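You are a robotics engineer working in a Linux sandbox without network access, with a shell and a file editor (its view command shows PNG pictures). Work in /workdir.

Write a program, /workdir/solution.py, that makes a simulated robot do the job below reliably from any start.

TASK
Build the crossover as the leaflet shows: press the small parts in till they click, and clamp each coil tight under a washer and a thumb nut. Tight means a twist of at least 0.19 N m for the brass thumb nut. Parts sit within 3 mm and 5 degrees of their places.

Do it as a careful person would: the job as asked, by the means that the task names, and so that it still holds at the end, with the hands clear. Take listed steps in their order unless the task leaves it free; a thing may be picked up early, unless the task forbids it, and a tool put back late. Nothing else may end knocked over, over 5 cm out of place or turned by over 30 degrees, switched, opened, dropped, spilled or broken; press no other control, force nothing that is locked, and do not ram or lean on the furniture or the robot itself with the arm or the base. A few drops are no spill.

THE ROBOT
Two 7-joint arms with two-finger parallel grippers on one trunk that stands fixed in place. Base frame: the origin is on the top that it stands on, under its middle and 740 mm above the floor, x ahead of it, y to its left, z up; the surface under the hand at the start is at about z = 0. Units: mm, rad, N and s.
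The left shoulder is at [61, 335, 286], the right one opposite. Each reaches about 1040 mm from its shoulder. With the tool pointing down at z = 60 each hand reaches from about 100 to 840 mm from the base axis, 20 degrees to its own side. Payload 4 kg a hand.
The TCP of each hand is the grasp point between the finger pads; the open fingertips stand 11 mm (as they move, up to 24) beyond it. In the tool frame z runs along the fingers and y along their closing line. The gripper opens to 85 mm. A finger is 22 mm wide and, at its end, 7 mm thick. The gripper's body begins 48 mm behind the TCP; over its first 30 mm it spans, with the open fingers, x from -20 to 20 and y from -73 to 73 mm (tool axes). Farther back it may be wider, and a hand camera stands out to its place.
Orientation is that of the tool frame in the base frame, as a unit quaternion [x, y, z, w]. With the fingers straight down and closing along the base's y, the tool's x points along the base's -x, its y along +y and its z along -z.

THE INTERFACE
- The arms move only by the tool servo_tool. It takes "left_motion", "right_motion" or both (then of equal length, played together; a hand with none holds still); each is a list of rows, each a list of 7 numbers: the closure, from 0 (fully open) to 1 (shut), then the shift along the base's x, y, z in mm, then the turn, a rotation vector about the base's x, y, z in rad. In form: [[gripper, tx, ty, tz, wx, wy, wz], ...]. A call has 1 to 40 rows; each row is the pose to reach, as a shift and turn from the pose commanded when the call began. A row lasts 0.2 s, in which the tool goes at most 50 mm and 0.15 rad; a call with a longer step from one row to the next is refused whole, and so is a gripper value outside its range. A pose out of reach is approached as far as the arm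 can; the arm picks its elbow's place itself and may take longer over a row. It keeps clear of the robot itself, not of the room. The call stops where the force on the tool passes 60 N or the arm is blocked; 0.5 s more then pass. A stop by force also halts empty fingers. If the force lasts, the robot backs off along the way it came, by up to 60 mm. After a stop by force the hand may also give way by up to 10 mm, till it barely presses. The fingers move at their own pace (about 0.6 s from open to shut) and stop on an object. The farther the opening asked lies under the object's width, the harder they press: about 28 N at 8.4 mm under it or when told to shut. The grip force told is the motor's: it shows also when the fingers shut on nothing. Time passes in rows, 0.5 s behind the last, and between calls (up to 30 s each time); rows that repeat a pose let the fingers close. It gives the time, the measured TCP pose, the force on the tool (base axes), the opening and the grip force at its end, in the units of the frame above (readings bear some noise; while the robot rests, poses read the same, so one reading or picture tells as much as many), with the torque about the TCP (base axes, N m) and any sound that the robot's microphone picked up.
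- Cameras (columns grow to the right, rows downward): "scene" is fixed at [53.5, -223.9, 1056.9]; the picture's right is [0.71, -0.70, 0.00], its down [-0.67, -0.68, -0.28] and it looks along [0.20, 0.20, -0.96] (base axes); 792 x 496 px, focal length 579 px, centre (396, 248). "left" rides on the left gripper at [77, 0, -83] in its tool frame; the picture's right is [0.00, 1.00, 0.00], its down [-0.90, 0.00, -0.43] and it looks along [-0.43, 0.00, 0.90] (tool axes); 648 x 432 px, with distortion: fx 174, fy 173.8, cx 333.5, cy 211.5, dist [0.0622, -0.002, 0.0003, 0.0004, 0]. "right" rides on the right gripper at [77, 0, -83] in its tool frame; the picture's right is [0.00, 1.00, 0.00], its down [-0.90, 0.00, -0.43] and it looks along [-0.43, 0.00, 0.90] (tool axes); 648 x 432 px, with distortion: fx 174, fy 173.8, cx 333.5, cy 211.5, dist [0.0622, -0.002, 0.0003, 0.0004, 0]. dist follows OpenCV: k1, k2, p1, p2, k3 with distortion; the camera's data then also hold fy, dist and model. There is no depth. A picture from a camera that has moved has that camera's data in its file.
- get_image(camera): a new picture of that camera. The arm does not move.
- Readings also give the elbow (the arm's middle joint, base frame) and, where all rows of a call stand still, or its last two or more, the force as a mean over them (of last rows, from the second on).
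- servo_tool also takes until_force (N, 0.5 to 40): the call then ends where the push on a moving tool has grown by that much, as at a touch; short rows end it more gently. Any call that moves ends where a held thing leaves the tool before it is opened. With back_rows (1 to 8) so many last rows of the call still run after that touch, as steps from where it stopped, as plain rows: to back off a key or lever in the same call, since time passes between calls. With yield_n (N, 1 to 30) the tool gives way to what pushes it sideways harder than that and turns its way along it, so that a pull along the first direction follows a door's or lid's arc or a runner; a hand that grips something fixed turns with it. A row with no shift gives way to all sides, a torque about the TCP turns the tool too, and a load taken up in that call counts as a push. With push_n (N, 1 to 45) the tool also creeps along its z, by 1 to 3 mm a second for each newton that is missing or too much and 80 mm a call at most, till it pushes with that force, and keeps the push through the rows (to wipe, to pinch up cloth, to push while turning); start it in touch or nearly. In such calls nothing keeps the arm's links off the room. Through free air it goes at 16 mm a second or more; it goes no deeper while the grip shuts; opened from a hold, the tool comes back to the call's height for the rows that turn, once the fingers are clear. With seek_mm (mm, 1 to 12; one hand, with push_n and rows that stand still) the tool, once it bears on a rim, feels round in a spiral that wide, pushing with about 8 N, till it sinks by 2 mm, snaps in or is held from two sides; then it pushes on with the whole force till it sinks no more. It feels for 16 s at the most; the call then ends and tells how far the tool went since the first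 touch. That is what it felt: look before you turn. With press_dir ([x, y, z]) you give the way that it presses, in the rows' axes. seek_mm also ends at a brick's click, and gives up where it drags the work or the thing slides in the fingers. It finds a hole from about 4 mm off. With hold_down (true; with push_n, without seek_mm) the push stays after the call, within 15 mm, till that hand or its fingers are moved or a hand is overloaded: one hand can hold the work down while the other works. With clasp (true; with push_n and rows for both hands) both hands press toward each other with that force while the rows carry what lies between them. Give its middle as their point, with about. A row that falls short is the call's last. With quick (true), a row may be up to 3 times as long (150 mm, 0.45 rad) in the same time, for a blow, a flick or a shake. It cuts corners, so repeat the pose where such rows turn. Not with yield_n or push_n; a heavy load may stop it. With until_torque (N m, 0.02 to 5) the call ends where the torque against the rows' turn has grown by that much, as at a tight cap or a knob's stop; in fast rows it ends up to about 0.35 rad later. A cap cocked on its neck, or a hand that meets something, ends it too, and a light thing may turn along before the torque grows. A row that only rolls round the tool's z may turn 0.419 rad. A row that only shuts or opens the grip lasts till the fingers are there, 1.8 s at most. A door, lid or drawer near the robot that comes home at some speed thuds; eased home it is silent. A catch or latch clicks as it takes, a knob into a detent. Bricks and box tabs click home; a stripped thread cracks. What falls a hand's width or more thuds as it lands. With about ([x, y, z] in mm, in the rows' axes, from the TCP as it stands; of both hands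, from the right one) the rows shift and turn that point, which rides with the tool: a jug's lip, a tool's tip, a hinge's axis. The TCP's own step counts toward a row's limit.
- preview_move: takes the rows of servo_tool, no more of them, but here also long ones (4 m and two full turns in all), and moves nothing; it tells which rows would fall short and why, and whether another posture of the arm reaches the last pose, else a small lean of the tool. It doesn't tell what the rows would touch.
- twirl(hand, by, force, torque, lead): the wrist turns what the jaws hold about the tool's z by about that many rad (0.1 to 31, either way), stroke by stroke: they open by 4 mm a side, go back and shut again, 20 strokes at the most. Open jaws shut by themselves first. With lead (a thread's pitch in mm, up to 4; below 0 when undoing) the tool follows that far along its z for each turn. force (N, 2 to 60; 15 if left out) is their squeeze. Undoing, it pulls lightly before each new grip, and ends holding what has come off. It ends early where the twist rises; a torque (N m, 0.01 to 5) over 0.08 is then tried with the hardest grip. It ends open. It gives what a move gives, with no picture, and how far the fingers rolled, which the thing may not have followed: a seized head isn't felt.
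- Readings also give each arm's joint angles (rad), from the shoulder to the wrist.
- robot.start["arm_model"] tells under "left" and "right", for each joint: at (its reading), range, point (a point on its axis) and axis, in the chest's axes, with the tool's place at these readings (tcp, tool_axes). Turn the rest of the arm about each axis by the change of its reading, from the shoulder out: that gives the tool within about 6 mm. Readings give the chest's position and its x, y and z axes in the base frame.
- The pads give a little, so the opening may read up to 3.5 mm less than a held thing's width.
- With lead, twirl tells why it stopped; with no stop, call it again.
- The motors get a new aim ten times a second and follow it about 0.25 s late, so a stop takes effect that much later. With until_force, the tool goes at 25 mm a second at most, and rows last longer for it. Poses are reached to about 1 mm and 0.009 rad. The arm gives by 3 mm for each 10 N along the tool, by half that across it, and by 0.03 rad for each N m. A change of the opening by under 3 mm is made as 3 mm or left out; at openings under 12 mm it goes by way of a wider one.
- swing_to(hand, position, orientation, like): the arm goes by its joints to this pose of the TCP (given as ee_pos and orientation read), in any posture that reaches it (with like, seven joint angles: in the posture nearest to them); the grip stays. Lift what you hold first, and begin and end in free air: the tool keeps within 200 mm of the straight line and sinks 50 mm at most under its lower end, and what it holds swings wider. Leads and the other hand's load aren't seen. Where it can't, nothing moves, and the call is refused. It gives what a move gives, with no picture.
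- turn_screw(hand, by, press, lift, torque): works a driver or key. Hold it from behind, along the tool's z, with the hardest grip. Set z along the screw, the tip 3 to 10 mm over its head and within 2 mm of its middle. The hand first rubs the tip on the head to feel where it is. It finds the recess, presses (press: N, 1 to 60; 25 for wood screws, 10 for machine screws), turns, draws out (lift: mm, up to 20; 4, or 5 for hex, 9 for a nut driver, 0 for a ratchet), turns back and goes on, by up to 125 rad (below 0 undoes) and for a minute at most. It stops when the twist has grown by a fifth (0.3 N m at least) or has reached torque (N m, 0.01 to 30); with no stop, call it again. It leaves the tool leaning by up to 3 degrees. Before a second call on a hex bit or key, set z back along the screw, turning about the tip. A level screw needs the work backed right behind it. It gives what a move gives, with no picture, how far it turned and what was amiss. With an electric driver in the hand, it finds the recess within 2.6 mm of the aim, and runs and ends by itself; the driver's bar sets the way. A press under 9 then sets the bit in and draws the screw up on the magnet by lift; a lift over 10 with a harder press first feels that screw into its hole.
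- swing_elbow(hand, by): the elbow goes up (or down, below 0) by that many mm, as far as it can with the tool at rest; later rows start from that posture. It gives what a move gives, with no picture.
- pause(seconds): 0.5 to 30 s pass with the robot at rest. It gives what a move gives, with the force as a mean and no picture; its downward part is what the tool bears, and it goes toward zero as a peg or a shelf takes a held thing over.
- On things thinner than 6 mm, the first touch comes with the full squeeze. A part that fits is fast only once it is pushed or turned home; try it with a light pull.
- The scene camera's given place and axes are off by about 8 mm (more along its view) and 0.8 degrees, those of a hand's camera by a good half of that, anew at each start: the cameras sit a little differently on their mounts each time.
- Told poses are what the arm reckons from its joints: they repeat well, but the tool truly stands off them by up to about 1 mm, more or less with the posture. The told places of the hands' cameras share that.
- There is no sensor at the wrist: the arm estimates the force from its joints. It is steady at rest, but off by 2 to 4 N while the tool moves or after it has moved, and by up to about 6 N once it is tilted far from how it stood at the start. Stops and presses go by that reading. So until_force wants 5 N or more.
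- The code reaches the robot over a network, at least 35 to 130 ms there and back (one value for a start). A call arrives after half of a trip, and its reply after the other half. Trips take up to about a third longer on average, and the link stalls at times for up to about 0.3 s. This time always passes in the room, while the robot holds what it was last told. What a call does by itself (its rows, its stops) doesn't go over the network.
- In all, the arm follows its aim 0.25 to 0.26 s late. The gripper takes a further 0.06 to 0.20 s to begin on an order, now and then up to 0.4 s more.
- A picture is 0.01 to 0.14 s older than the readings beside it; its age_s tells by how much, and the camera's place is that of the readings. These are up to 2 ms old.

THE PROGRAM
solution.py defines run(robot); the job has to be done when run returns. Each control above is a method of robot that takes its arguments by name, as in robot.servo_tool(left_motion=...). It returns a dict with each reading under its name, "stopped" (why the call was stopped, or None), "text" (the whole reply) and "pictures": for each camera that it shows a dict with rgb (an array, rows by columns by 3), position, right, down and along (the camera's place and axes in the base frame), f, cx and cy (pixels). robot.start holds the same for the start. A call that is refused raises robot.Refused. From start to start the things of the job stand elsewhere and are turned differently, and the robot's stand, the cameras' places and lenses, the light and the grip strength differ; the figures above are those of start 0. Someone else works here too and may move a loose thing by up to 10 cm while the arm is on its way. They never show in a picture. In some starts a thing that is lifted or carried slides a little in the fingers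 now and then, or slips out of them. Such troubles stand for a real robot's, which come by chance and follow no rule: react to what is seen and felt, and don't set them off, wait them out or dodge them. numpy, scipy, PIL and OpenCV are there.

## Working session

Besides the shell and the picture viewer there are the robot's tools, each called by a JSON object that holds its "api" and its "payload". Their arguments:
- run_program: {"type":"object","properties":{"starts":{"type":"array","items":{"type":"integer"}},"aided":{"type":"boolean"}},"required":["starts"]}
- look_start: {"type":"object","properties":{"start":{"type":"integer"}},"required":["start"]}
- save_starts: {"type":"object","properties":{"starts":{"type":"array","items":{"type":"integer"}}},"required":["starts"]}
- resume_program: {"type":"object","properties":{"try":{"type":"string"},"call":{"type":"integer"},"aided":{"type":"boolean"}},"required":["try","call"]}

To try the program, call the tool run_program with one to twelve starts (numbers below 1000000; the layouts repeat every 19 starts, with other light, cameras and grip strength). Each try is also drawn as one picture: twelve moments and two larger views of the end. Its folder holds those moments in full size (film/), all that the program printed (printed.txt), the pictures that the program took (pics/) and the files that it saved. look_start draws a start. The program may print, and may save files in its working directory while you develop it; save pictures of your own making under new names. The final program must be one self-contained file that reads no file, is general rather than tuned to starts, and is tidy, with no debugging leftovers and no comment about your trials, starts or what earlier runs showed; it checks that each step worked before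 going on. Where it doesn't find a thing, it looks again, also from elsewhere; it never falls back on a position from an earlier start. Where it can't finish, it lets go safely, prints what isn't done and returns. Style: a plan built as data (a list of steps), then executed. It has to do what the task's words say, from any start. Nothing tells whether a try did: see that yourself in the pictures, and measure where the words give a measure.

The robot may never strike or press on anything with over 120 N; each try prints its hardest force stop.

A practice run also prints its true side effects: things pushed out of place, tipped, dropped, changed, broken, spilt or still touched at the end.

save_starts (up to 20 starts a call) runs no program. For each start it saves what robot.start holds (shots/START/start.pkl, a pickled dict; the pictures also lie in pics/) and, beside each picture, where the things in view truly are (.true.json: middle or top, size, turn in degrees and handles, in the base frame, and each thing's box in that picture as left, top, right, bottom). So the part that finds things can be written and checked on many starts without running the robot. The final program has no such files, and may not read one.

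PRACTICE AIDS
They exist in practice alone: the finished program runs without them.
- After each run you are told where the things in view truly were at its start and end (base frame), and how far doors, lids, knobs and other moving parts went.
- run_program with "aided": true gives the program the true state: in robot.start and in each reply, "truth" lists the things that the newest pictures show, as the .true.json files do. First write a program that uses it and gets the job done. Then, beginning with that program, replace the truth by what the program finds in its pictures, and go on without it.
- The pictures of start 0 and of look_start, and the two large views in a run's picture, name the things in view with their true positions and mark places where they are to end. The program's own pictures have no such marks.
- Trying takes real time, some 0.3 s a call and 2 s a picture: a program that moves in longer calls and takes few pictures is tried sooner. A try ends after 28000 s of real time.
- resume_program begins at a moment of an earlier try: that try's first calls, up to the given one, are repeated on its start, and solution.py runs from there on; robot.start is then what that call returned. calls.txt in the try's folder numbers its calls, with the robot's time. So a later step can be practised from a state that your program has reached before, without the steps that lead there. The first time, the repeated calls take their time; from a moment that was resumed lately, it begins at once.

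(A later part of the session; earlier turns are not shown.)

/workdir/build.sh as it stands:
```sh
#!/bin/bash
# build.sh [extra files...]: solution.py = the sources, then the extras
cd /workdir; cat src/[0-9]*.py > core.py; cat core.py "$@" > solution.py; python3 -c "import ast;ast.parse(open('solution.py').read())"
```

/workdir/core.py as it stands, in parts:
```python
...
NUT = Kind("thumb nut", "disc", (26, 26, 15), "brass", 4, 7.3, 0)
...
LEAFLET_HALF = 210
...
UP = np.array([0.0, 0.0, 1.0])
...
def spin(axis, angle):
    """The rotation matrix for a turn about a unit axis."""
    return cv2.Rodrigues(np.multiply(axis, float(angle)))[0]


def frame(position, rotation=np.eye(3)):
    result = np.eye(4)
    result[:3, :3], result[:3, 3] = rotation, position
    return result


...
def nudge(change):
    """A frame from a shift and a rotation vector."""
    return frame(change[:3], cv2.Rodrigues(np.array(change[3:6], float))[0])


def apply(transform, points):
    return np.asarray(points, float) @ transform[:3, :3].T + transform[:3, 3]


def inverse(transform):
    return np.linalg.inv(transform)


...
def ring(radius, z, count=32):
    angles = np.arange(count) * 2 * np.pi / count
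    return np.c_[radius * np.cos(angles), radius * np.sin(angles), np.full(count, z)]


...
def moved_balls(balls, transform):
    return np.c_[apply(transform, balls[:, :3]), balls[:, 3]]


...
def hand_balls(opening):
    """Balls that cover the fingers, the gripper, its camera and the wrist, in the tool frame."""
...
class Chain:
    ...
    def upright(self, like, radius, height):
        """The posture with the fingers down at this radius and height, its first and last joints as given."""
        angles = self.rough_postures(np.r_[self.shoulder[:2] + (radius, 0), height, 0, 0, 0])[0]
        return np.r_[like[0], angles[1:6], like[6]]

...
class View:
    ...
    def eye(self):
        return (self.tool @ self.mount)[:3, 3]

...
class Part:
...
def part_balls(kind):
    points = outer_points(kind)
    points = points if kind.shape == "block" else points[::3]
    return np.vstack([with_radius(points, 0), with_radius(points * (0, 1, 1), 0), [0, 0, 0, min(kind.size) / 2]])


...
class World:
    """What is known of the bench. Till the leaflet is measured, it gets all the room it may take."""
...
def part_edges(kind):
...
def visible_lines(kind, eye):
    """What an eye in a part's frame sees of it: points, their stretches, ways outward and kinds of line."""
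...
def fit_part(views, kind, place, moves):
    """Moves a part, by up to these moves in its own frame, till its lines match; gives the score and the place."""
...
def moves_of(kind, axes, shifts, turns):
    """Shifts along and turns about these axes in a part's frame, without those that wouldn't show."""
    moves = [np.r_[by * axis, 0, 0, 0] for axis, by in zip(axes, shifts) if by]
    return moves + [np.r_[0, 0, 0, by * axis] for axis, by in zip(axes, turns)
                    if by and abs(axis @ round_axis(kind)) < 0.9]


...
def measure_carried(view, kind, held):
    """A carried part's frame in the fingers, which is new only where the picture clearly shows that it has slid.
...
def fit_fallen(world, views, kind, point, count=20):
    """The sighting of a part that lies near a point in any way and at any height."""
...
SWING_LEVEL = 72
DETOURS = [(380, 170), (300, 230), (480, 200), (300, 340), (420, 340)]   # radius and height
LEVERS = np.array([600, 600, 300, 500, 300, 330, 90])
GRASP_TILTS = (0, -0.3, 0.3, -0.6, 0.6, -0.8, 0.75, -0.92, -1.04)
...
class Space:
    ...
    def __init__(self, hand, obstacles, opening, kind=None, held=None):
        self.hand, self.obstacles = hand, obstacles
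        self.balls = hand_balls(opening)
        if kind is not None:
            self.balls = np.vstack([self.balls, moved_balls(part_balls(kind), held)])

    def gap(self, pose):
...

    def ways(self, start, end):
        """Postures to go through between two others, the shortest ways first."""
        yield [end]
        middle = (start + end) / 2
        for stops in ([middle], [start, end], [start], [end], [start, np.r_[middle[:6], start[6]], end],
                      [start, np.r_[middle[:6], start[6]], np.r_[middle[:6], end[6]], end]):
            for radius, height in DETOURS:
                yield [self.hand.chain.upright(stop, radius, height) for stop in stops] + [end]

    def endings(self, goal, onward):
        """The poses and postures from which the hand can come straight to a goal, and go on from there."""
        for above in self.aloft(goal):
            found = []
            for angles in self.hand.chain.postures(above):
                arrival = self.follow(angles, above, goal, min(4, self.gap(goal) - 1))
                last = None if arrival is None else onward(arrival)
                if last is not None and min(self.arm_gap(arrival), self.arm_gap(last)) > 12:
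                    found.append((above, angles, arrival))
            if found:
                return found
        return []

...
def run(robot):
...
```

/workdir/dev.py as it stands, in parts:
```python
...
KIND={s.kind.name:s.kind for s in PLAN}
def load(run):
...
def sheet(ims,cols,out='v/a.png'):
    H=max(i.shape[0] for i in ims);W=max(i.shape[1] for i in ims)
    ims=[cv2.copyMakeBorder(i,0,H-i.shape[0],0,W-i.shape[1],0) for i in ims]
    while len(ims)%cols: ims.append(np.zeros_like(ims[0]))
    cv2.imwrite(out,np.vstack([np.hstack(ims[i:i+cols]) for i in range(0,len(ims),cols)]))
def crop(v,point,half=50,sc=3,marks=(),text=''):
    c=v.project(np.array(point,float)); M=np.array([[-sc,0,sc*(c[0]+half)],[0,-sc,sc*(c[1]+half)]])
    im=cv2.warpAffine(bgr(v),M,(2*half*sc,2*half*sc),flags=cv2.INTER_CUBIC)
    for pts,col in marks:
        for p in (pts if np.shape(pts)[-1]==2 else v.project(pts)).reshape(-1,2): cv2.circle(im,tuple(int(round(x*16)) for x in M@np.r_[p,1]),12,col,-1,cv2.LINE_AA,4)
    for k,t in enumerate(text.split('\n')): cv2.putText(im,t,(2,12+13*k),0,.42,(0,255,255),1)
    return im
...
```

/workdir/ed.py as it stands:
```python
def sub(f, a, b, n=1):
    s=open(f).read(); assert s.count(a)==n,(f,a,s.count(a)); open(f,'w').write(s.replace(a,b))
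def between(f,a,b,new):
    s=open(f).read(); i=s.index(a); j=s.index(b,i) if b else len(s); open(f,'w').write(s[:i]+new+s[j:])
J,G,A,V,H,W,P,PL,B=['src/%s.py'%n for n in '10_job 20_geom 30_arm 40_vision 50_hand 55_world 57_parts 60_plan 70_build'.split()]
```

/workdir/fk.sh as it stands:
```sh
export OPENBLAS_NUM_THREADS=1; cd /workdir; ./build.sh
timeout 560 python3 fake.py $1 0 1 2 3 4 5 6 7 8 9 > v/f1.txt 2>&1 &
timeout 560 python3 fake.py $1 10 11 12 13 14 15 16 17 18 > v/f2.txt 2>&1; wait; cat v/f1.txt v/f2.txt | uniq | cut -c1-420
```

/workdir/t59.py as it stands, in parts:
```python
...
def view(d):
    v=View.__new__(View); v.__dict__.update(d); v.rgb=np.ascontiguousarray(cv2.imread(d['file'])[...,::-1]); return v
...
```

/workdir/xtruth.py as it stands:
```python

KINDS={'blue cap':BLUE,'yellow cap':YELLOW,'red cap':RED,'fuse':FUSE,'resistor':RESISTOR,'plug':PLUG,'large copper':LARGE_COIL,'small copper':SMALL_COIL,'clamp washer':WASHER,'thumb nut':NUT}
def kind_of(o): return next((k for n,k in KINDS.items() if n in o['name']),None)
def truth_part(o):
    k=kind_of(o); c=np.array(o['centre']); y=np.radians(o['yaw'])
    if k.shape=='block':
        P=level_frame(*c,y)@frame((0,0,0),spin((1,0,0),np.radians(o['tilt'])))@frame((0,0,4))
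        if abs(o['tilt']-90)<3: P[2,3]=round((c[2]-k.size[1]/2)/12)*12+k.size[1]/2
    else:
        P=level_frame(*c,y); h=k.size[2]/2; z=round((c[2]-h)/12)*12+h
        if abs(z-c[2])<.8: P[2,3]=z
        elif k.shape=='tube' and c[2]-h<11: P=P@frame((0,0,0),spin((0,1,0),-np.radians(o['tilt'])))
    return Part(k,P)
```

```bash
cd /workdir && cat > e6.py <<'E'
from ed import *
sub(PL,"DETOURS = [(380, 170), (300, 230), (480, 200), (300, 340), (420, 340)]   # radius and height\n",
"""DETOURS = [[(380, 100), (300, 100), (460, 100), (230, 100)],  # radius and height, in tiers from low to high
           [(380, 170), (300, 230), (480, 200)], [(300, 340), (420, 340)]]
""")
between(PL,"    def ways(self, start, end):","    def endings(",'''    def ways(self, start, end):
        """Postures to go through between two others, the lowest and shortest ways first."""
        yield [end]
        middle = (start + end) / 2
        before, after = np.r_[middle[:6], start[6]], np.r_[middle[:6], end[6]]
        patterns = [middle], [start, end], [start], [end], [start, before, end], [start, before, after, end]
        for tier, stops in itertools.product(DETOURS, patterns):
            for radius, height in tier:
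                yield [self.hand.chain.upright(stop, radius, height) for stop in stops] + [end]

''')
E
PYTHONPATH=. python3 e6.py; bash fk.sh 0
```

```text
Traceback (most recent call last):
  File "/workdir/fake.py", line 89, in <module>
    try: trial(int(n),int(seed))
         ~~~~~^^^^^^^^^^^^^^^^^^
  File "/workdir/fake.py", line 57, in trial
    b=Builder(rob); t0=time.time(); b.measure_bench(); b.find_parts(); notes=[]
                                    ~~~~~~~~~~~~~~~^^
  File "/workdir/core.py", line 1785, in measure_bench
    own = self.calibrate_hand(hand)
  File "/workdir/core.py", line 1762, in calibrate_hand
    self.park(hand.other)
    ~~~~~~~~~^^^^^^^^^^^^
  File "/workdir/core.py", line 1714, in park
    route = self.space(hand, hand.opening).route(
  File "/workdir/core.py", line 1414, in route
    for postures in self.ways(first, end) if first is not None else ():
                    ^^^^^^^^^^^^^^^^^^^^^^^^^^^^^^^^^^^^^^^^^^^^^^^^^^
  File "/workdir/core.py", line 1393, in ways
    yield [self.hand.chain.upright(stop, radius, height) for stop in stops] + [end]
           ~~~~~~~~~~~~~~~~~~~~~~~^^^^^^^^^^^^^^^^^^^^^^
  File "/workdir/core.py", line 415, in upright
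    angles = self.rough_postures(np.r_[self.shoulder[:2] + (radius, 0), height, 0, 0, 0])[0]
             ~~~~~~~~~~~~~~~~~~~~~~~~~~~~~~~~~~~~~~~~~~~~~~~~~~~~~~~~~~~~~~~~~~~~~~~~~~~~^^^
IndexError: list index out of range
Traceback (most recent call last):
  File "/workdir/fake.py", line 89, in <module>
    try: trial(int(n),int(seed))
         ~~~~~^^^^^^^^^^^^^^^^^^
  File "/workdir/fake.py", line 80, in trial
    try: b.do(step)
         ~~~~^^^^^^
  File "/workdir/core.py", line 2040, in do
    move = self.choose_move(step)
  File "/workdir/core.py", line 2004, in choose_move
    move = self.planner.choose(step)
  File "/workdir/fake.py", line 60, in choose
    t=time.time(); m=ch(step)
                     ~~^^^^^^
  File "/workdir/core.py", line 1655, in choose
    move = way(part)
  File "/workdir/core.py", line 1650, in <lambda>
    lambda part: self.resting_move(step, part),
                 ~~~~~~~~~~~~~~~~~^^^^^^^^^^^^
  File "/workdir/core.py", line 1633, in resting_move
    return self.carrying_move(part, self.any_grasps(part, 1.2), places, 3, suits)
           ~~~~~~~~~~~~~~~~~~^^^^^^^^^^^^^^^^^^^^^^^^^^^^^^^^^^^^^^^^^^^^^^^^^^^^
  File "/workdir/core.py", line 1615, in carrying_move
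    for place, goals in itertools.islice(targets(hand, grasp), 25):
                        ~~~~~~~~~~~~~~~~^^^^^^^^^^^^^^^^^^^^^^^^^^
  File "/workdir/core.py", line 1608, in targets
    if goals and suits(index):
                 ~~~~~^^^^^^^
  File "/workdir/core.py", line 1631, in suits
    return self.direct_move(step, Part(part.kind, places[index]), part, 3, tries=2) is not None
           ~~~~~~~~~~~~~~~~^^^^^^^^^^^^^^^^^^^^^^^^^^^^^^^^^^^^^^^^^^^^^^^^^^^^^^^^
  File "/workdir/core.py", line 1586, in direct_move
    route = grasp.rank >= least_rank and self.approach(hand, part, without, grasp)
                                         ~~~~~~~~~~~~~^^^^^^^^^^^^^^^^^^^^^^^^^^^^
  File "/workdir/core.py", line 1575, in approach
    return space.route(hand.pose, hand.angles, hover, lambda end: space.follow(end, hover, grasp.pose, -np.inf))
           ~~~~~~~~~~~^^^^^^^^^^^^^^^^^^^^^^^^^^^^^^^^^^^^^^^^^^^^^^^^^^^^^^^^^^^^^^^^^^^^^^^^^^^^^^^^^^^^^^^^^^
  File "/workdir/core.py", line 1414, in route
    for postures in self.ways(first, end) if first is not None else ():
                    ^^^^^^^^^^^^^^^^^^^^^^^^^^^^^^^^^^^^^^^^^^^^^^^^^^
  File "/workdir/core.py", line 1393, in ways
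    yield [self.hand.chain.upright(stop, radius, height) for stop in stops] + [end]
           ~~~~~~~~~~~~~~~~~~~~~~~^^^^^^^^^^^^^^^^^^^^^^
  File "/workdir/core.py", line 415, in upright
    angles = self.rough_postures(np.r_[self.shoulder[:2] + (radius, 0), height, 0, 0, 0])[0]
             ~~~~~~~~~~~~~~~~~~~~~~~~~~~~~~~~~~~~~~~~~~~~~~~~~~~~~~~~~~~~~~~~~~~~~~~~~~~~^^^
IndexError: list index out of range
```

```bash
cd /workdir && sed -i 's/(230, 100)\]/(250, 100)]/' src/60_plan.py && bash fk.sh 0
```

```text
0 0 17s sim 648 *yell *resi *term *term(r0.9) HIGH [(339, 2, 'resi')]
1 0 12s sim 677 *red *resi *resi *term HIGH [(229, 2, 'resi')]
2 0 11s sim 728 *red *resi *term(r1.6) *wash HIGH []
3 0 153s sim 766 *red *resi *resi *fuse(r0.6) *term[65s] *term[68s] *term *thum HIGH [(229, 3, 'term')]
4 0 17s sim 600 *resi *resi *term *term HIGH []
5 0 13s sim 670 none *term *term *smal *wash HIGH [(169, 3, 'term')]
6 0 13s sim 667 *resi *term *term(r-5.0) *thum HIGH []
7 0 9s sim 653 *red *resi *term *term *wash HIGH []
8 0 31s sim 760 *red *resi *resi[13s] *term *term(r1.9) HIGH []
9 0 17s sim 686 *resi *resi *term[10s] *term HIGH []
10 0 19s sim 625 *blue *resi *resi[8s] *term HIGH []
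11 0 16s sim 700 *resi *fuse *term(r0.8)[7s] *term none HIGH []
12 0 16s sim 633 yell(r1.6) *resi *resi *term *larg none *wash HIGH [(169, 2, 'resi'), (169, 2, 'term')]
13 0 11s sim 709 *red *resi *resi *term *term HIGH [(229, 2, 'resi')]
14 0 12s sim 650 yell(r2.1) *resi *term term(r2.1) *term *wash HIGH []
15 0 10s sim 646 *blue(r1.4) *red *term *term HIGH []
16 0 14s sim 664 *resi *resi *term *term(r1.7) *thum HIGH []
17 0 20s sim 683 *resi *resi *term *thum HIGH []
18 0 7s sim 533 yell(r2.2) none *term HIGH []
```

```bash
cd /workdir && cat > e7.py <<'E'
from ed import *
between(PL,"DETOURS = [[","LEVERS","""DETOURS = [(380, 170), (300, 230), (480, 200), (300, 340), (420, 340)]   # radius and height
LOW_DETOURS = [(380, 100), (300, 100), (460, 100), (250, 100)]           # a load is kept low if it can be
""")
sub(PL,"""        self.balls = hand_balls(opening)
        if kind is not None:
            self.balls = np.vstack([self.balls, moved_balls(part_balls(kind), held)])
""","""        self.balls, self.detours = hand_balls(opening), [DETOURS]
        if kind is not None:
            self.balls = np.vstack([self.balls, moved_balls(part_balls(kind), held)])
            self.detours = [LOW_DETOURS, DETOURS]
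""")
sub(PL,"""        for tier, stops in itertools.product(DETOURS, patterns):
            for radius, height in tier:""","""        for detours, stops in itertools.product(self.detours, patterns):
            for radius, height in detours:""")
sub(PL,"the lowest and shortest ways first","the shortest ways first")
E
PYTHONPATH=. python3 e7.py; bash fk.sh 0,1 | cut -c1-200
```

```text
0 0 13s sim 642 *yell *resi *term *term(r0.9) HIGH [(339, 2, 'resi')]
1 0 11s sim 667 *red *resi *resi *term HIGH [(229, 2, 'resi')]
2 0 10s sim 693 *red *resi *term(r1.6) *wash HIGH []
3 0 126s sim 734 *red *resi *resi *fuse(r0.6) *term[53s] *term[55s] *term *thum HIGH [(229, 3, 'term')]
4 0 13s sim 592 *resi *resi *term *term HIGH []
5 0 12s sim 653 none *term *term *smal *wash HIGH [(169, 3, 'term')]
6 0 13s sim 658 *resi *term *term(r-5.0) *thum HIGH []
7 0 10s sim 640 *red *resi *term *term *wash HIGH []
8 0 25s sim 747 *red *resi *resi[10s] *term *term(r1.9) HIGH []
9 0 14s sim 649 *resi *resi *term[7s] *term HIGH []
0 1 11s sim 548 *yell term(r2.1) *term(r1.9) HIGH [(339, 3, 'term')]
1 1 11s sim 602 *red *resi *resi *term FAIL '1s' terminal plug [ 108.93 -279.63    7.5 ] HIGH [(229, 2, 'resi')]
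2 1 15s sim 707 *red *resi *resi *term term(r1.8) *term *wash HIGH [(229, 2, 'term')]
3 1 18s sim 666 *resi *resi *term[6s] *term(r1.5) HIGH []
4 1 9s sim 598 *blue resi(r2.0) resi(r2.0) term(r1.8) *term *smal HIGH []
5 1 16s sim 657 *blue resi(r2.2) none *term(r2.3)[5s] *term *smal HIGH []
6 1 12s sim 604 *resi *resi *smal *thum HIGH []
7 1 12s sim 650 *resi *fuse(r1.7) *term *term *wash *wash HIGH [(229, 2, 'resi')]
8 1 37s sim 749 *blue(r2.4) *yell *red *resi *term(r2.0) *term(r2.2)[24s] *smal HIGH []
9 1 14s sim 616 blue(r1.5) *resi *resi *term HIGH []
10 0 13s sim 611 *blue *resi *resi *term HIGH []
11 0 14s sim 666 *resi *fuse *term(r0.8)[6s] *term none HIGH []
12 0 14s sim 633 yell(r1.6) *resi *resi *term *larg none *wash HIGH [(169, 2, 'resi'), (169, 2, 'term')]
13 0 10s sim 699 *red *resi *resi *term *term HIGH [(229, 2, 'resi')]
14 0 10s sim 623 yell(r2.1) *resi *term term(r2.1) *term *wash HIGH []
15 0 8s sim 637 *blue(r1.4) *red *term *term HIGH []
16 0 14s sim 649 *resi *resi *term *term(r1.7) *thum HIGH []
17 0 16s sim 651 *resi *resi *term *thum HIGH []
18 0 6s sim 528 yell(r2.2) none *term HIGH []
10 1 39s sim 628 *blue *resi[28s] *term[5s] HIGH []
11 1 24s sim 695 *resi[7s] *resi *fuse *term *term none *thum HIGH []
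12 1 57s sim 701 *yell resi(r2.0) *resi *term *term *larg[39s] none *wash[5s] HIGH []
13 1 17s sim 666 *red *resi *resi *fuse term(r1.8) *term HIGH [(169, 2, 'resi')]
14 1 9s sim 630 *resi *term *term *wash HIGH []
15 1 8s sim 622 resi(r1.8) *resi *term *wash HIGH []
16 1 25s sim 708 *yell *red *resi[6s] *resi *term *term *thum HIGH [(229, 2, 'resi')]
17 1 16s sim 646 resi(r2.0) *resi[5s] *term *term *wash *thum HIGH []
18 1 6s sim 557 none *term HIGH []
```

```bash
cd /workdir && export OPENBLAS_NUM_THREADS=1 && (timeout 560 python3 t60.py 0 > v/n0.txt 2>&1 & timeout 560 python3 t60.py 1 > v/n1.txt 2>&1; wait); cat v/n0.txt v/n1.txt | sort -k2,2n | cut -c1-130
```

```text
70 0 blue capa [32. 20. 19.] 38 [*] 1.21a off 0.2 tilt 0/53  2s
71 0 blue capa [67. 20. 26.] 14 [*] 0.97a off 0.6 tilt 90/90  2s
72 0 blue capa [ 27. -48.  19.] 6 [*] 0.94a off 0.9 tilt 0/44  2s
73 0 blue capa [176. 139.   8.] 86 [*] 1.25 off 0.5 tilt 0/122  2s
74 0 blue capa [-25. -67.  20.] 27 [*] 1.11a off 0.0 tilt 180/63  2s
75 0 blue capa [115.  35.  20.] 32 [*] 1.23a off 0.2 tilt 0/9  2s
70 1 yellow ca [-97. -38.  21.] 40 [*] 1.26a off 0.6 tilt 0/126  3s
71 1 yellow ca [  69. -150.    9.] 128 [*] 1.16a off 0.3 tilt 0/63  3s
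72 1 yellow ca [  91. -134.    9.] 99 [*--] 1.12 off 1.1 tilt 0/87 ['0.00', '0.00'] 6s
73 1 yellow ca [ -50. -226.   10.] 157 [*-] 1.25 off 1.1 tilt 0/93 ['0.84'] 5s
74 1 yellow ca [  48. -281.   10.] 221 [**] 0.77a off 0.2 tilt 0/99  3s
75 1 yellow ca [ 21. -13.  28.] 45 [*-] 1.05a off 0.7 tilt 158/80 ['0.00'] 6s
70 2 red capac [ 29. -76.  24.] 40 [*] 1.25a off 0.2 tilt 0/9  3s
71 2 red capac [-154. -305.   12.] 288 [**] 1.11a off 0.4 tilt 0/135  4s
72 2 red capac [153. -48.  12.] 66 [*] 1.31 off 0.7 tilt 0/40  3s
73 2 red capac [ 65. 111.  13.] 94 [*] 1.23a off 0.4 tilt 0/137  3s
74 2 red capac [-31. -56.  25.] 85 [*] 0.99a off 0.6 tilt 0/22  3s
75 2 red capac [  27. -230. -727.] 164 [] 0.07 off 740.3 tilt 0/86  3s
70 3 resistor [-75. 123.   6.] 55 [*-] 1.38 off 0.8 tilt 90/90 ['0.33'] 27s
71 3 resistor [129.   9.  16.] 32 [**] 1.29a off 0.6 tilt 87/86  17s
72 3 resistor [58. 64. 18.] 69 [*-] 1.34a off 1.0 tilt 90/90 ['0.00'] 22s
73 3 resistor [-213.   93.    7.] 77 [*-] 1.39 off 0.8 tilt 90/90 ['0.00'] 24s
74 3 resistor [178. -45.  14.] 41 [**] 1.44a off 0.5 tilt 79/77  16s
75 3 resistor [-79.  12.  19.] 17 [**-] 1.30a off 0.8 tilt 90/90 ['0.00'] 24s
70 4 resistor [-32. 130.  10.] 72 [*] 1.27 off 1.1 tilt 180/180  15s
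71 4 resistor [  3. -55.  18.] 5 [*-] 1.33a off 0.5 tilt 90/90 ['0.44'] 18s
72 4 resistor [ 66. -34.  22.] 37 [*] 1.05a off 0.6 tilt 180/180  13s
73 4 resistor [168.  44.  12.] 63 [**] 1.28a off 1.2 tilt 85/82  19s
74 4 resistor [-206.   16.   11.] 71 [*] 1.18 off 0.9 tilt 180/180  19s
75 4 resistor [ 87. -31.  19.] 19 [*--] 1.33a off 1.2 tilt 90/90 ['0.00', '0.29'] 27s
70 5 fuse [ 49. -36.  17.] 5 [*--] 0.90a off 0.5 tilt 180/11 ['0.52', '0.55'] 8s
71 5 fuse [  2. -84.  17.] 4 [*] 0.93 off 0.9 tilt 0/29  5s
72 5 fuse [151.  76.   5.] 18 [*--] 0.90 off 1.0 tilt 0/0 ['0.40', '0.23'] 8s
73 5 fuse [ 17. 139.   6.] 69 [*] 0.86 off 0.4 tilt 180/27  6s
74 5 fuse [-316. -236.    6.] 272 [] 0.39 off 0.7 tilt 180/149  7s
75 5 fuse [-115. -525. -734.] 496 [] 0.21 off 753.3 tilt 90/76  6s
70 6 terminal  [ 26. 116.  13.] 136 [*] 1.23 off 1.0 tilt 90/90  6s
71 6 terminal  [ 41. 127.   7.] 64 [*] 1.28 off 1.2 tilt 90/90  6s
72 6 terminal  [-65. -44.  25.] 51 [*] 0.98a off 0.8 tilt 90/90  6s
73 6 terminal  [151. -30.   8.] 78 [*] 1.32 off 0.7 tilt 90/90  6s
74 6 terminal  [ 58. 109.  13.] 30 [*] 1.14 off 0.6 tilt 180/180  7s
70 7 terminal  [109.   5.  24.] 13 [*] 1.03a off 0.3 tilt 15/17  6s
71 7 terminal  [  11. -109.   12.] 34 [*] 0.95 off 0.3 tilt 180/180  5s
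72 7 terminal  [-188.   59.   12.] 97 [*] 1.12 off 0.9 tilt 180/180  8s
73 7 terminal  [-104.   44.   20.] 13 [*] 1.20a off 0.8 tilt 90/90  7s
75 7 terminal  [ 53. -36.  26.] 47 [*] 0.83a off 3.5 tilt 4/58  6s
70 8 large coi [ 39. -70.  36.] 9 [**-] 1.12a off 0.8 tilt 33/33 ['0.20'] 12s
71 8 large coi [-80.  80.  24.] 3 [*] 0.96a off 0.7 tilt 0/0  6s
72 8 large coi [-94.  76.  24.] 7 [*] 0.85a off 0.6 tilt 0/0  7s
73 8 large coi [-40. -62.  25.] 12 [*] 0.99a off 0.3 tilt 0/0  7s
74 8 large coi [102.  23.  39.] 10 [*] 1.05a off 2.1 tilt 41/42  10s
75 8 large coi [50. 72. 34.] 12 [*] 1.12a off 2.4 tilt 20/22  9s
70 9 small coi [ 41. -39.  21.] 27 [*] 0.94a off 0.3 tilt 0/0  7s
71 9 small coi [-79. -38.  46.] 2 [**] 0.93a off 1.0 tilt 8/8  7s
72 9 small coi [-115.  -65.   21.] 4 [*] 0.68a off 0.9 tilt 0/0  6s
73 9 small coi [-39. -22.  33.] 30 [*] 0.91a off 0.9 tilt 90/90  7s
74 9 small coi [-150.   64.   16.] 32 [*--] 0.86a off 0.8 tilt 21/19 ['0.39', '0.46'] 12s
75 9 small coi [-87.  -9.  43.] 8 [*] 0.93a off 1.7 tilt 28/26  9s
70 10 washer [-64.  23.  41.] 5 [*] 1.08a off 1.1 tilt 2/0  5s
71 10 washer [ 89. -34.  15.] 10 [*] 0.99a off 0.5 tilt 0/180  4s
72 10 washer [126. -71.  15.] 3 [*] 1.15a off 1.2 tilt 13/13  3s
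73 10 washer [44. 45. 16.] 2 [*] 1.08a off 0.8 tilt 0/0  5s
74 10 washer [-123.   43.   16.] 4 [*] 1.01a off 0.1 tilt 0/0  5s
75 10 washer [-40. -58.  16.] 12 [*] 1.11a off 0.4 tilt 0/0  4s
71 11 washer [ 30. -65.  15.] 3 [*] 1.05a off 0.1 tilt 0/0  4s
72 11 washer [-35.  29.  15.] 13 [*] 0.96a off 0.9 tilt 0/180  4s
73 11 washer [ 77. -37.  16.] 17 [*] 1.03a off 0.8 tilt 0/180  4s
74 11 washer [  6. 133.  13.] 70 [*] 0.66a off 2.5 tilt 66/135  4s
75 11 washer [-161.  -64.    4.] 69 [*] 1.20 off 0.8 tilt 0/180  4s
70 12 thumb nut [ -36. -178.    7.] 108 [*] 0.97a off 3.1 tilt 5/180  3s
71 12 thumb nut [-106.    3.   19.] 26 [*] 0.90a off 4.2 tilt 5/180  3s
72 12 thumb nut [-163.  -30.    7.] 47 [*] 0.90 off 1.1 tilt 0/0  4s
73 12 thumb nut [ 71. 122.   8.] 57 [*] 0.90a off 4.0 tilt 7/180  5s
74 12 thumb nut [-35.  82.  20.] 5 [*] 0.92a off 0.6 tilt 0/0  3s
75 12 thumb nut [162. -42.   8.] 44 [*] 0.94a off 4.3 tilt 6/180  4s
70 13 thumb nut [115.  74.  19.] 3 [*] 0.86a off 2.9 tilt 6/180  5s
72 13 thumb nut [  -2. -161.    7.] 81 [*] 0.77 off 1.2 tilt 0/180  3s
73 13 thumb nut [50. 14. 20.] 33 [*] 0.90a off 4.4 tilt 3/180  5s
74 13 thumb nut [-1. 10. 24.] 24 [*] 0.83a off 4.5 tilt 0/180  3s
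75 13 thumb nut [ 55. 124.   9.] 31 [*] 0.91a off 1.7 tilt 0/16  5s
```

```bash
cd /workdir && export OPENBLAS_NUM_THREADS=1 && cp core.py core_new.py && cp core_old.py core.py && (python3 t60.py 0 12 13 > v/n0.txt 2>&1 & python3 t60.py 1 12 13 > v/n1.txt 2>&1; wait); cp core_new.py core.py; cat v/n0.txt v/n1.txt | sort -k2,2n | cut -c1-130; cat t59.py | head -30
cat > t86.py <<'E'
from dev import *
from t59 import view
import core
cases=[c for c in pickle.load(open('drops.pkl','rb')) if c['step']>=12]; ims=[]
for c in cases:
    kind=NUT; w=World(c['board']); w.leaflet,w.leaflet_half=c['leaflet'],LEAFLET_HALF+6; P=np.array(c['truth']['centre'])
    for n,p,f in c['known']:
        q=Part(KIND[n],p); q.fitting=f; w.parts.append(q)
    U=[view(d) for d in c['near']]
    T=frame(P,spin((1,0,0),np.radians(c['truth']['tilt'])))
    free=moves_of(kind,np.eye(3),[3]*3,[.2]*3)
    s,p=fit_part(U,NUT,T,free); s2,p2=fit_part(U,NUT,p@nudge([0,0,0,np.pi,0,0]),free); s3,p3=fit_part(U,NUT,p@nudge([0,0,6,np.pi,0,0]),free)
    sc,q=fit_fallen(w,U,NUT,P+(2,-2,1))
    print(c['run'][-2:],c['step'],c['truth']['tilt'],f'true {s:.2f}',(p[:3,3]-P).round(1),f'flip {s2:.2f}',(p2[:3,3]-P).round(1),f'flip6 {s3:.2f}',(p3[:3,3]-P).round(1),f'| {sc:.2f}',(q.middle-P).round(1),q.place[2,2].round(2))
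    ims+=[crop(v,P,30,4,[(apply(q.place,visible_lines(NUT,apply(inverse(q.place),v.eye))[0]),(0,0,255))],f"{c['run'][-2:]} {c['truth']['tilt']}") for v in U[:2]]
sheet(ims,6)
E
python3 t86.py
```

```text
70 12 thumb nut [ -36. -178.    7.] 108 [*] 1.04 off 0.8 tilt 180/180  2s
71 12 thumb nut [-106.    3.   19.] 26 [*] 0.98a off 0.6 tilt 180/180  3s
72 12 thumb nut [-163.  -30.    7.] 47 [*] 0.90 off 1.1 tilt 0/0  3s
73 12 thumb nut [ 71. 122.   8.] 57 [*] 0.98 off 0.9 tilt 180/180  4s
74 12 thumb nut [-35.  82.  20.] 5 [*] 0.92a off 0.6 tilt 0/0  2s
75 12 thumb nut [162. -42.   8.] 44 [*] 1.00 off 0.7 tilt 180/180  3s
70 13 thumb nut [115.  74.  19.] 3 [*] 0.92a off 1.3 tilt 180/180  4s
72 13 thumb nut [  -2. -161.    7.] 81 [*] 0.81 off 1.0 tilt 180/180  2s
73 13 thumb nut [50. 14. 20.] 33 [*] 0.98a off 1.0 tilt 180/180  4s
74 13 thumb nut [-1. 10. 24.] 24 [*] 0.80a off 0.9 tilt 177/180  2s
75 13 thumb nut [ 55. 124.   9.] 31 [*] 0.91 off 1.7 tilt 0/16  5s
"""collects the stress drops of a batch: the views after each drop, the known parts and the truth"""
from dev import *
import re
def lazy(run):
    L=pickle.load(open(f'/workdir/runs/{run}/log.pkl','rb'))
    files=[f for f in sorted(glob.glob(f'/workdir/runs/{run}/pics/*.png'),key=lambda f:int(os.path.basename(f).split('_')[0])) if not os.path.basename(f).startswith('000')]
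    files=files[len(files)-len(L['views']):]
    for d,f in zip(L['views'],files): d['file']=f; d['mount']=L['cal'][d['hand']][0]; d['bench']=L['bench'][d['hand']]
    return L
def view(d):
    v=View.__new__(View); v.__dict__.update(d); v.rgb=np.ascontiguousarray(cv2.imread(d['file'])[...,::-1]); return v
if __name__=='__main__':
    cases=[]
    for run in sorted(os.path.basename(p) for p in glob.glob('runs/033_start*')):
        L=lazy(run); txt=open(f'runs/{run}/trace.txt').read()
        for blk in re.split(r'\n(?=-- )',txt)[1:]:
            i=int(blk.split()[1]); kind=PLAN[i].kind
            if 'DROP' not in blk: continue
            call=int(re.search(r'\n(\d+) ',blk[blk.index('DROP'):])[1])
            D=[d for d in L['views'] if d['call']>call and d['step']==i]
            D=D[:next((k for k,d in enumerate(D) if d['caller']!='look_over'),len(D))]
            if not D: continue
            known=[(n,p,f) for n,p,f in D[0]['parts']]
            T=[o for d in D[:60] for o in (d['truth']['things'] if isinstance(d['truth'],dict) else d['truth'] or []) if kind_of(o)==kind and all(np.linalg.norm(p[:3,3]-o['centre'])>7 for n,p,f in known if n==kind.name)]
            if not T: print(run,i,'no truth'); continue
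            o=T[0]; P=np.array(o['centre'])
            eye=lambda d:(d['tool']@d['mount'])[:3,3]
            near=[]
            for d in sorted(D[:40],key=lambda d:np.linalg.norm((eye(d)-P)[:2])+.5*eye(d)[2]):
                if all(np.linalg.norm(eye(d)-eye(e))>30 for e in near): near.append(d)
70 12 180 true 0.40 [-0.2  0.3  0.6] flip 0.58 [ 0.1 -0.1 -3. ] flip6 0.58 [ 0.3 -0.1 -3.2] | 0.97 [ 0.5 -0.3 -2.8] 0.99
70 13 180 true 0.38 [-0.  -0.9  1.2] flip 0.50 [ 0.7 -1.4 -2.4] flip6 0.49 [ 1.2 -1.7 -2.5] | 0.86 [ 0.6 -1.4 -2.6] 0.99
71 12 180 true 0.38 [ 0.  -0.  -0.1] flip 0.53 [ 0.4 -0.1 -3.9] flip6 0.54 [ 0.6 -0.1 -4. ] | 0.90 [ 0.8  0.5 -4.1] 1.0
72 12 0 true 0.49 [ 0.5 -0.2  0.4] flip 0.21 [ 0.9 -0.2  4.6] flip6 0.22 [ 0.8 -0.1  6.5] | 0.91 [ 1.   0.1 -0.5] 1.0
72 13 180 true 0.28 [ 0.4 -1.1  0.8] flip 0.45 [ 0.3 -0.7 -2.9] flip6 0.44 [ 0.3 -0.8 -3. ] | 0.77 [ 0.2 -0.8 -0.5] 1.0
73 12 180 true 0.37 [-0.8  0.7  0.3] flip 0.50 [-1.  -0.1 -3.5] flip6 0.50 [-1.  -0.1 -3.5] | 0.90 [-1.3  0.4 -4. ] 0.99
73 13 180 true 0.42 [-1.  -0.2 -1.2] flip 0.55 [-1.3 -0.3 -4.4] flip6 0.55 [-1.3 -0.3 -4.4] | 0.90 [-1.1 -0.4 -4.5] 1.0
74 12 0 true 0.46 [ 0.  -0.9  1.1] flip 0.21 [-0.1 -0.5  5.2] flip6 0.21 [-0.1 -0.4  8.5] | 0.91 [ 0.1 -0.3 -0.5] 1.0
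74 13 180 true 0.27 [-0.1 -0.6  0.6] flip 0.41 [ 0.5 -0.2 -3. ] flip6 0.41 [ 0.5 -0.2 -3. ] | 0.83 [ 0.  -0.4 -4.5] 1.0
75 12 180 true 0.38 [0.  0.  0.9] flip 0.55 [-0.5  0.3 -3.3] flip6 0.54 [-0.3  0.2 -3.9] | 0.94 [-0.6  0.2 -4.1] 0.99
75 13 16 true 0.55 [-0.1 -0.   0.3] flip 0.26 [-0.7 -0.6  4.4] flip6 0.26 [-0.6 -0.5  4. ] | 0.91 [-0.7 -0.4 -1.5] 1.0
```

View /workdir/v/a.png

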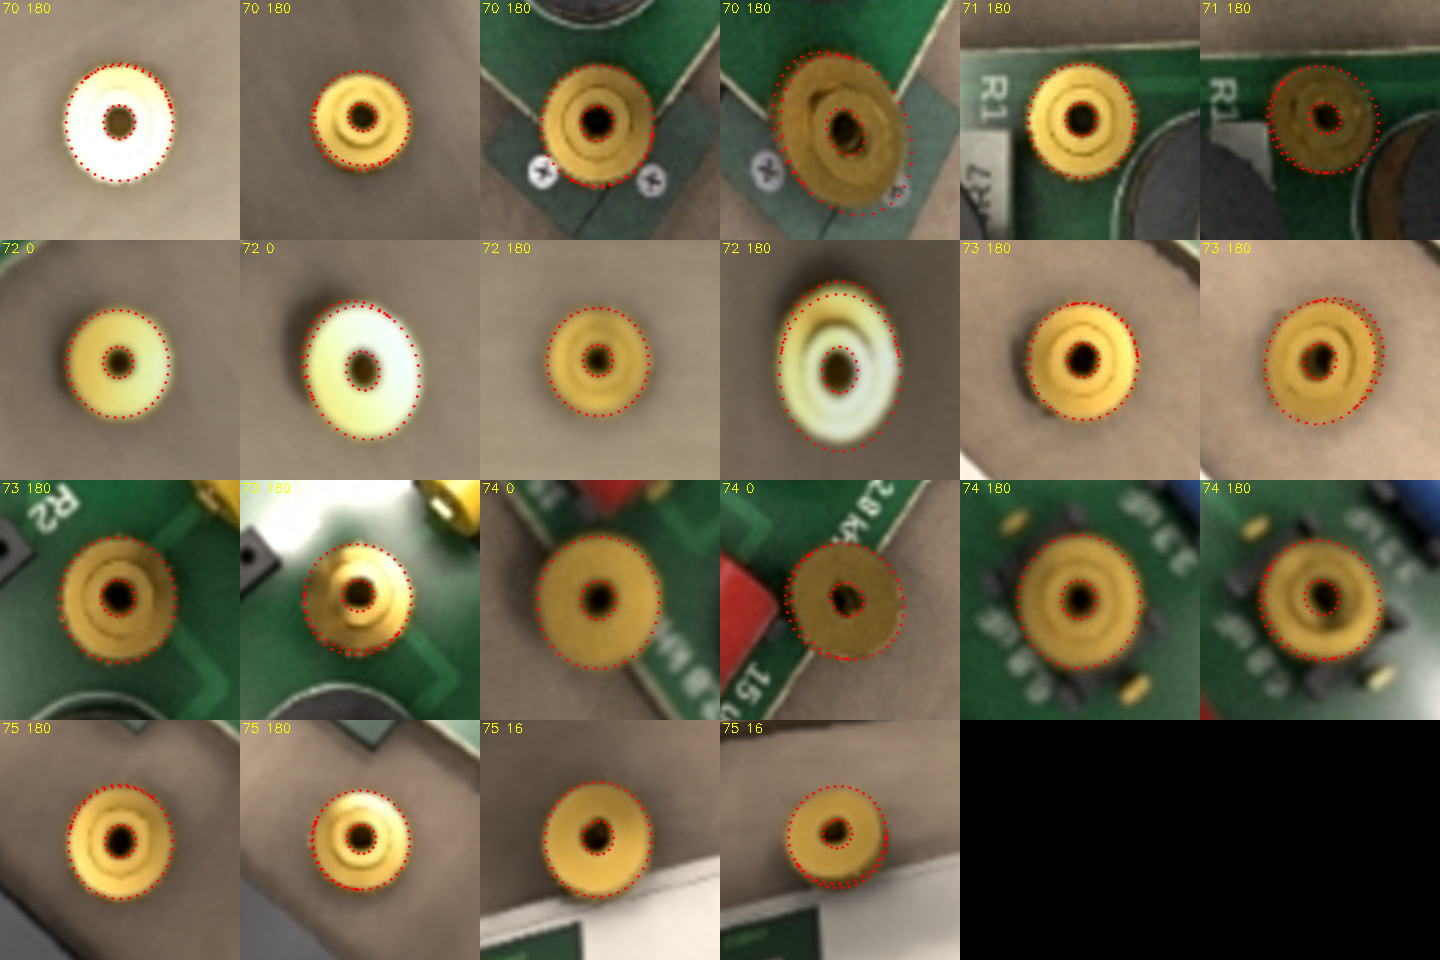

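```bash
cd /workdir && export OPENBLAS_NUM_THREADS=1 && cat > t87.py <<'E'
from dev import *
from t59 import view
import core
cases=[c for c in pickle.load(open('drops.pkl','rb')) if c['step']>=12]
VS=pickle.load(open('carried_nut.pkl','rb')); base=core.part_edges(NUT)[:-24]
BAD=(('03048',1760),('03048',1721),('03370',2831),('03053',1123),('041123',493),('03375',5664))
for wt in map(float,sys.argv[1:]):
    E=np.vstack([base,[(p*7.5-7.5*UP,np.cross(UP,p)*wt,-UP,-UP) for p in ring(1,0,24)]]) if wt else base
    core.part_edges=lambda k:E; out=[]
    for c in cases:
        P=np.array(c['truth']['centre']); U=[view(d) for d in c['near']]
        T=frame(P,spin((1,0,0),np.radians(c['truth']['tilt']))); free=moves_of(NUT,np.eye(3),[3]*3,[.2]*3)
        s,p=fit_part(U,NUT,T,free); s2=max(fit_part(U,NUT,p@nudge([0,0,d,np.pi,0,0]),free)[0] for d in (0,5))
        out.append(f'{s:.2f}/{s2:.2f}')
    print(wt,*out); G=[];Bd=[]
    for v in VS:
        held=measure_carried(v,NUT,v.held)
        def score(angle, play):
            turned = frame(held[:3, 3], spin((0, 1, 0), angle) @ held[:3, :3])
            return fit_part([v], NUT, v.tool @ turned, moves_of(NUT, turned[:3, :3], (3, 1, 3), (0, play, 0)))[0]
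        g=max(score(a,.2) for a in np.arange(2,15)*np.pi/8)-score(0,0)
        (Bd if (v.run[:3]+v.run[9:],v.call) in BAD else G).append(g)
    print('   bad',np.round(Bd,2),'good',np.sort(G)[::-1][:5].round(2),flush=True)
E
python3 t87.py 0 1 > v/n0.txt 2>&1 & python3 t87.py 0.5 2 > v/n1.txt 2>&1; wait; cat v/n0.txt v/n1.txt
```

```text
0.0 0.62/0.58 0.54/0.50 0.57/0.54 0.49/0.43 0.46/0.45 0.53/0.50 0.59/0.55 0.46/0.37 0.42/0.41 0.56/0.55 0.55/0.49
   bad [0.2  0.19 0.22 0.22 0.13 0.2 ] good [-0.06 -0.06 -0.06 -0.07 -0.07]
1.0 0.55/0.58 0.48/0.50 0.51/0.54 0.49/0.36 0.40/0.45 0.48/0.51 0.53/0.55 0.46/0.32 0.37/0.41 0.50/0.55 0.55/0.41
   bad [0.15 0.16 0.19 0.19 0.06 0.11] good [-0.11 -0.11 -0.12 -0.12 -0.13]
0.5 0.58/0.58 0.51/0.50 0.53/0.54 0.49/0.39 0.43/0.45 0.50/0.50 0.56/0.56 0.46/0.34 0.39/0.41 0.53/0.55 0.55/0.45
   bad [0.17 0.17 0.2  0.22 0.08 0.13] good [-0.09 -0.09 -0.09 -0.1  -0.11]
2.0 0.48/0.58 0.44/0.50 0.45/0.54 0.49/0.30 0.35/0.45 0.43/0.51 0.48/0.55 0.46/0.28 0.33/0.41 0.45/0.55 0.55/0.35
   bad [0.11 0.14 0.16 0.17 0.06 0.11] good [-0.11 -0.11 -0.12 -0.12 -0.13]
```

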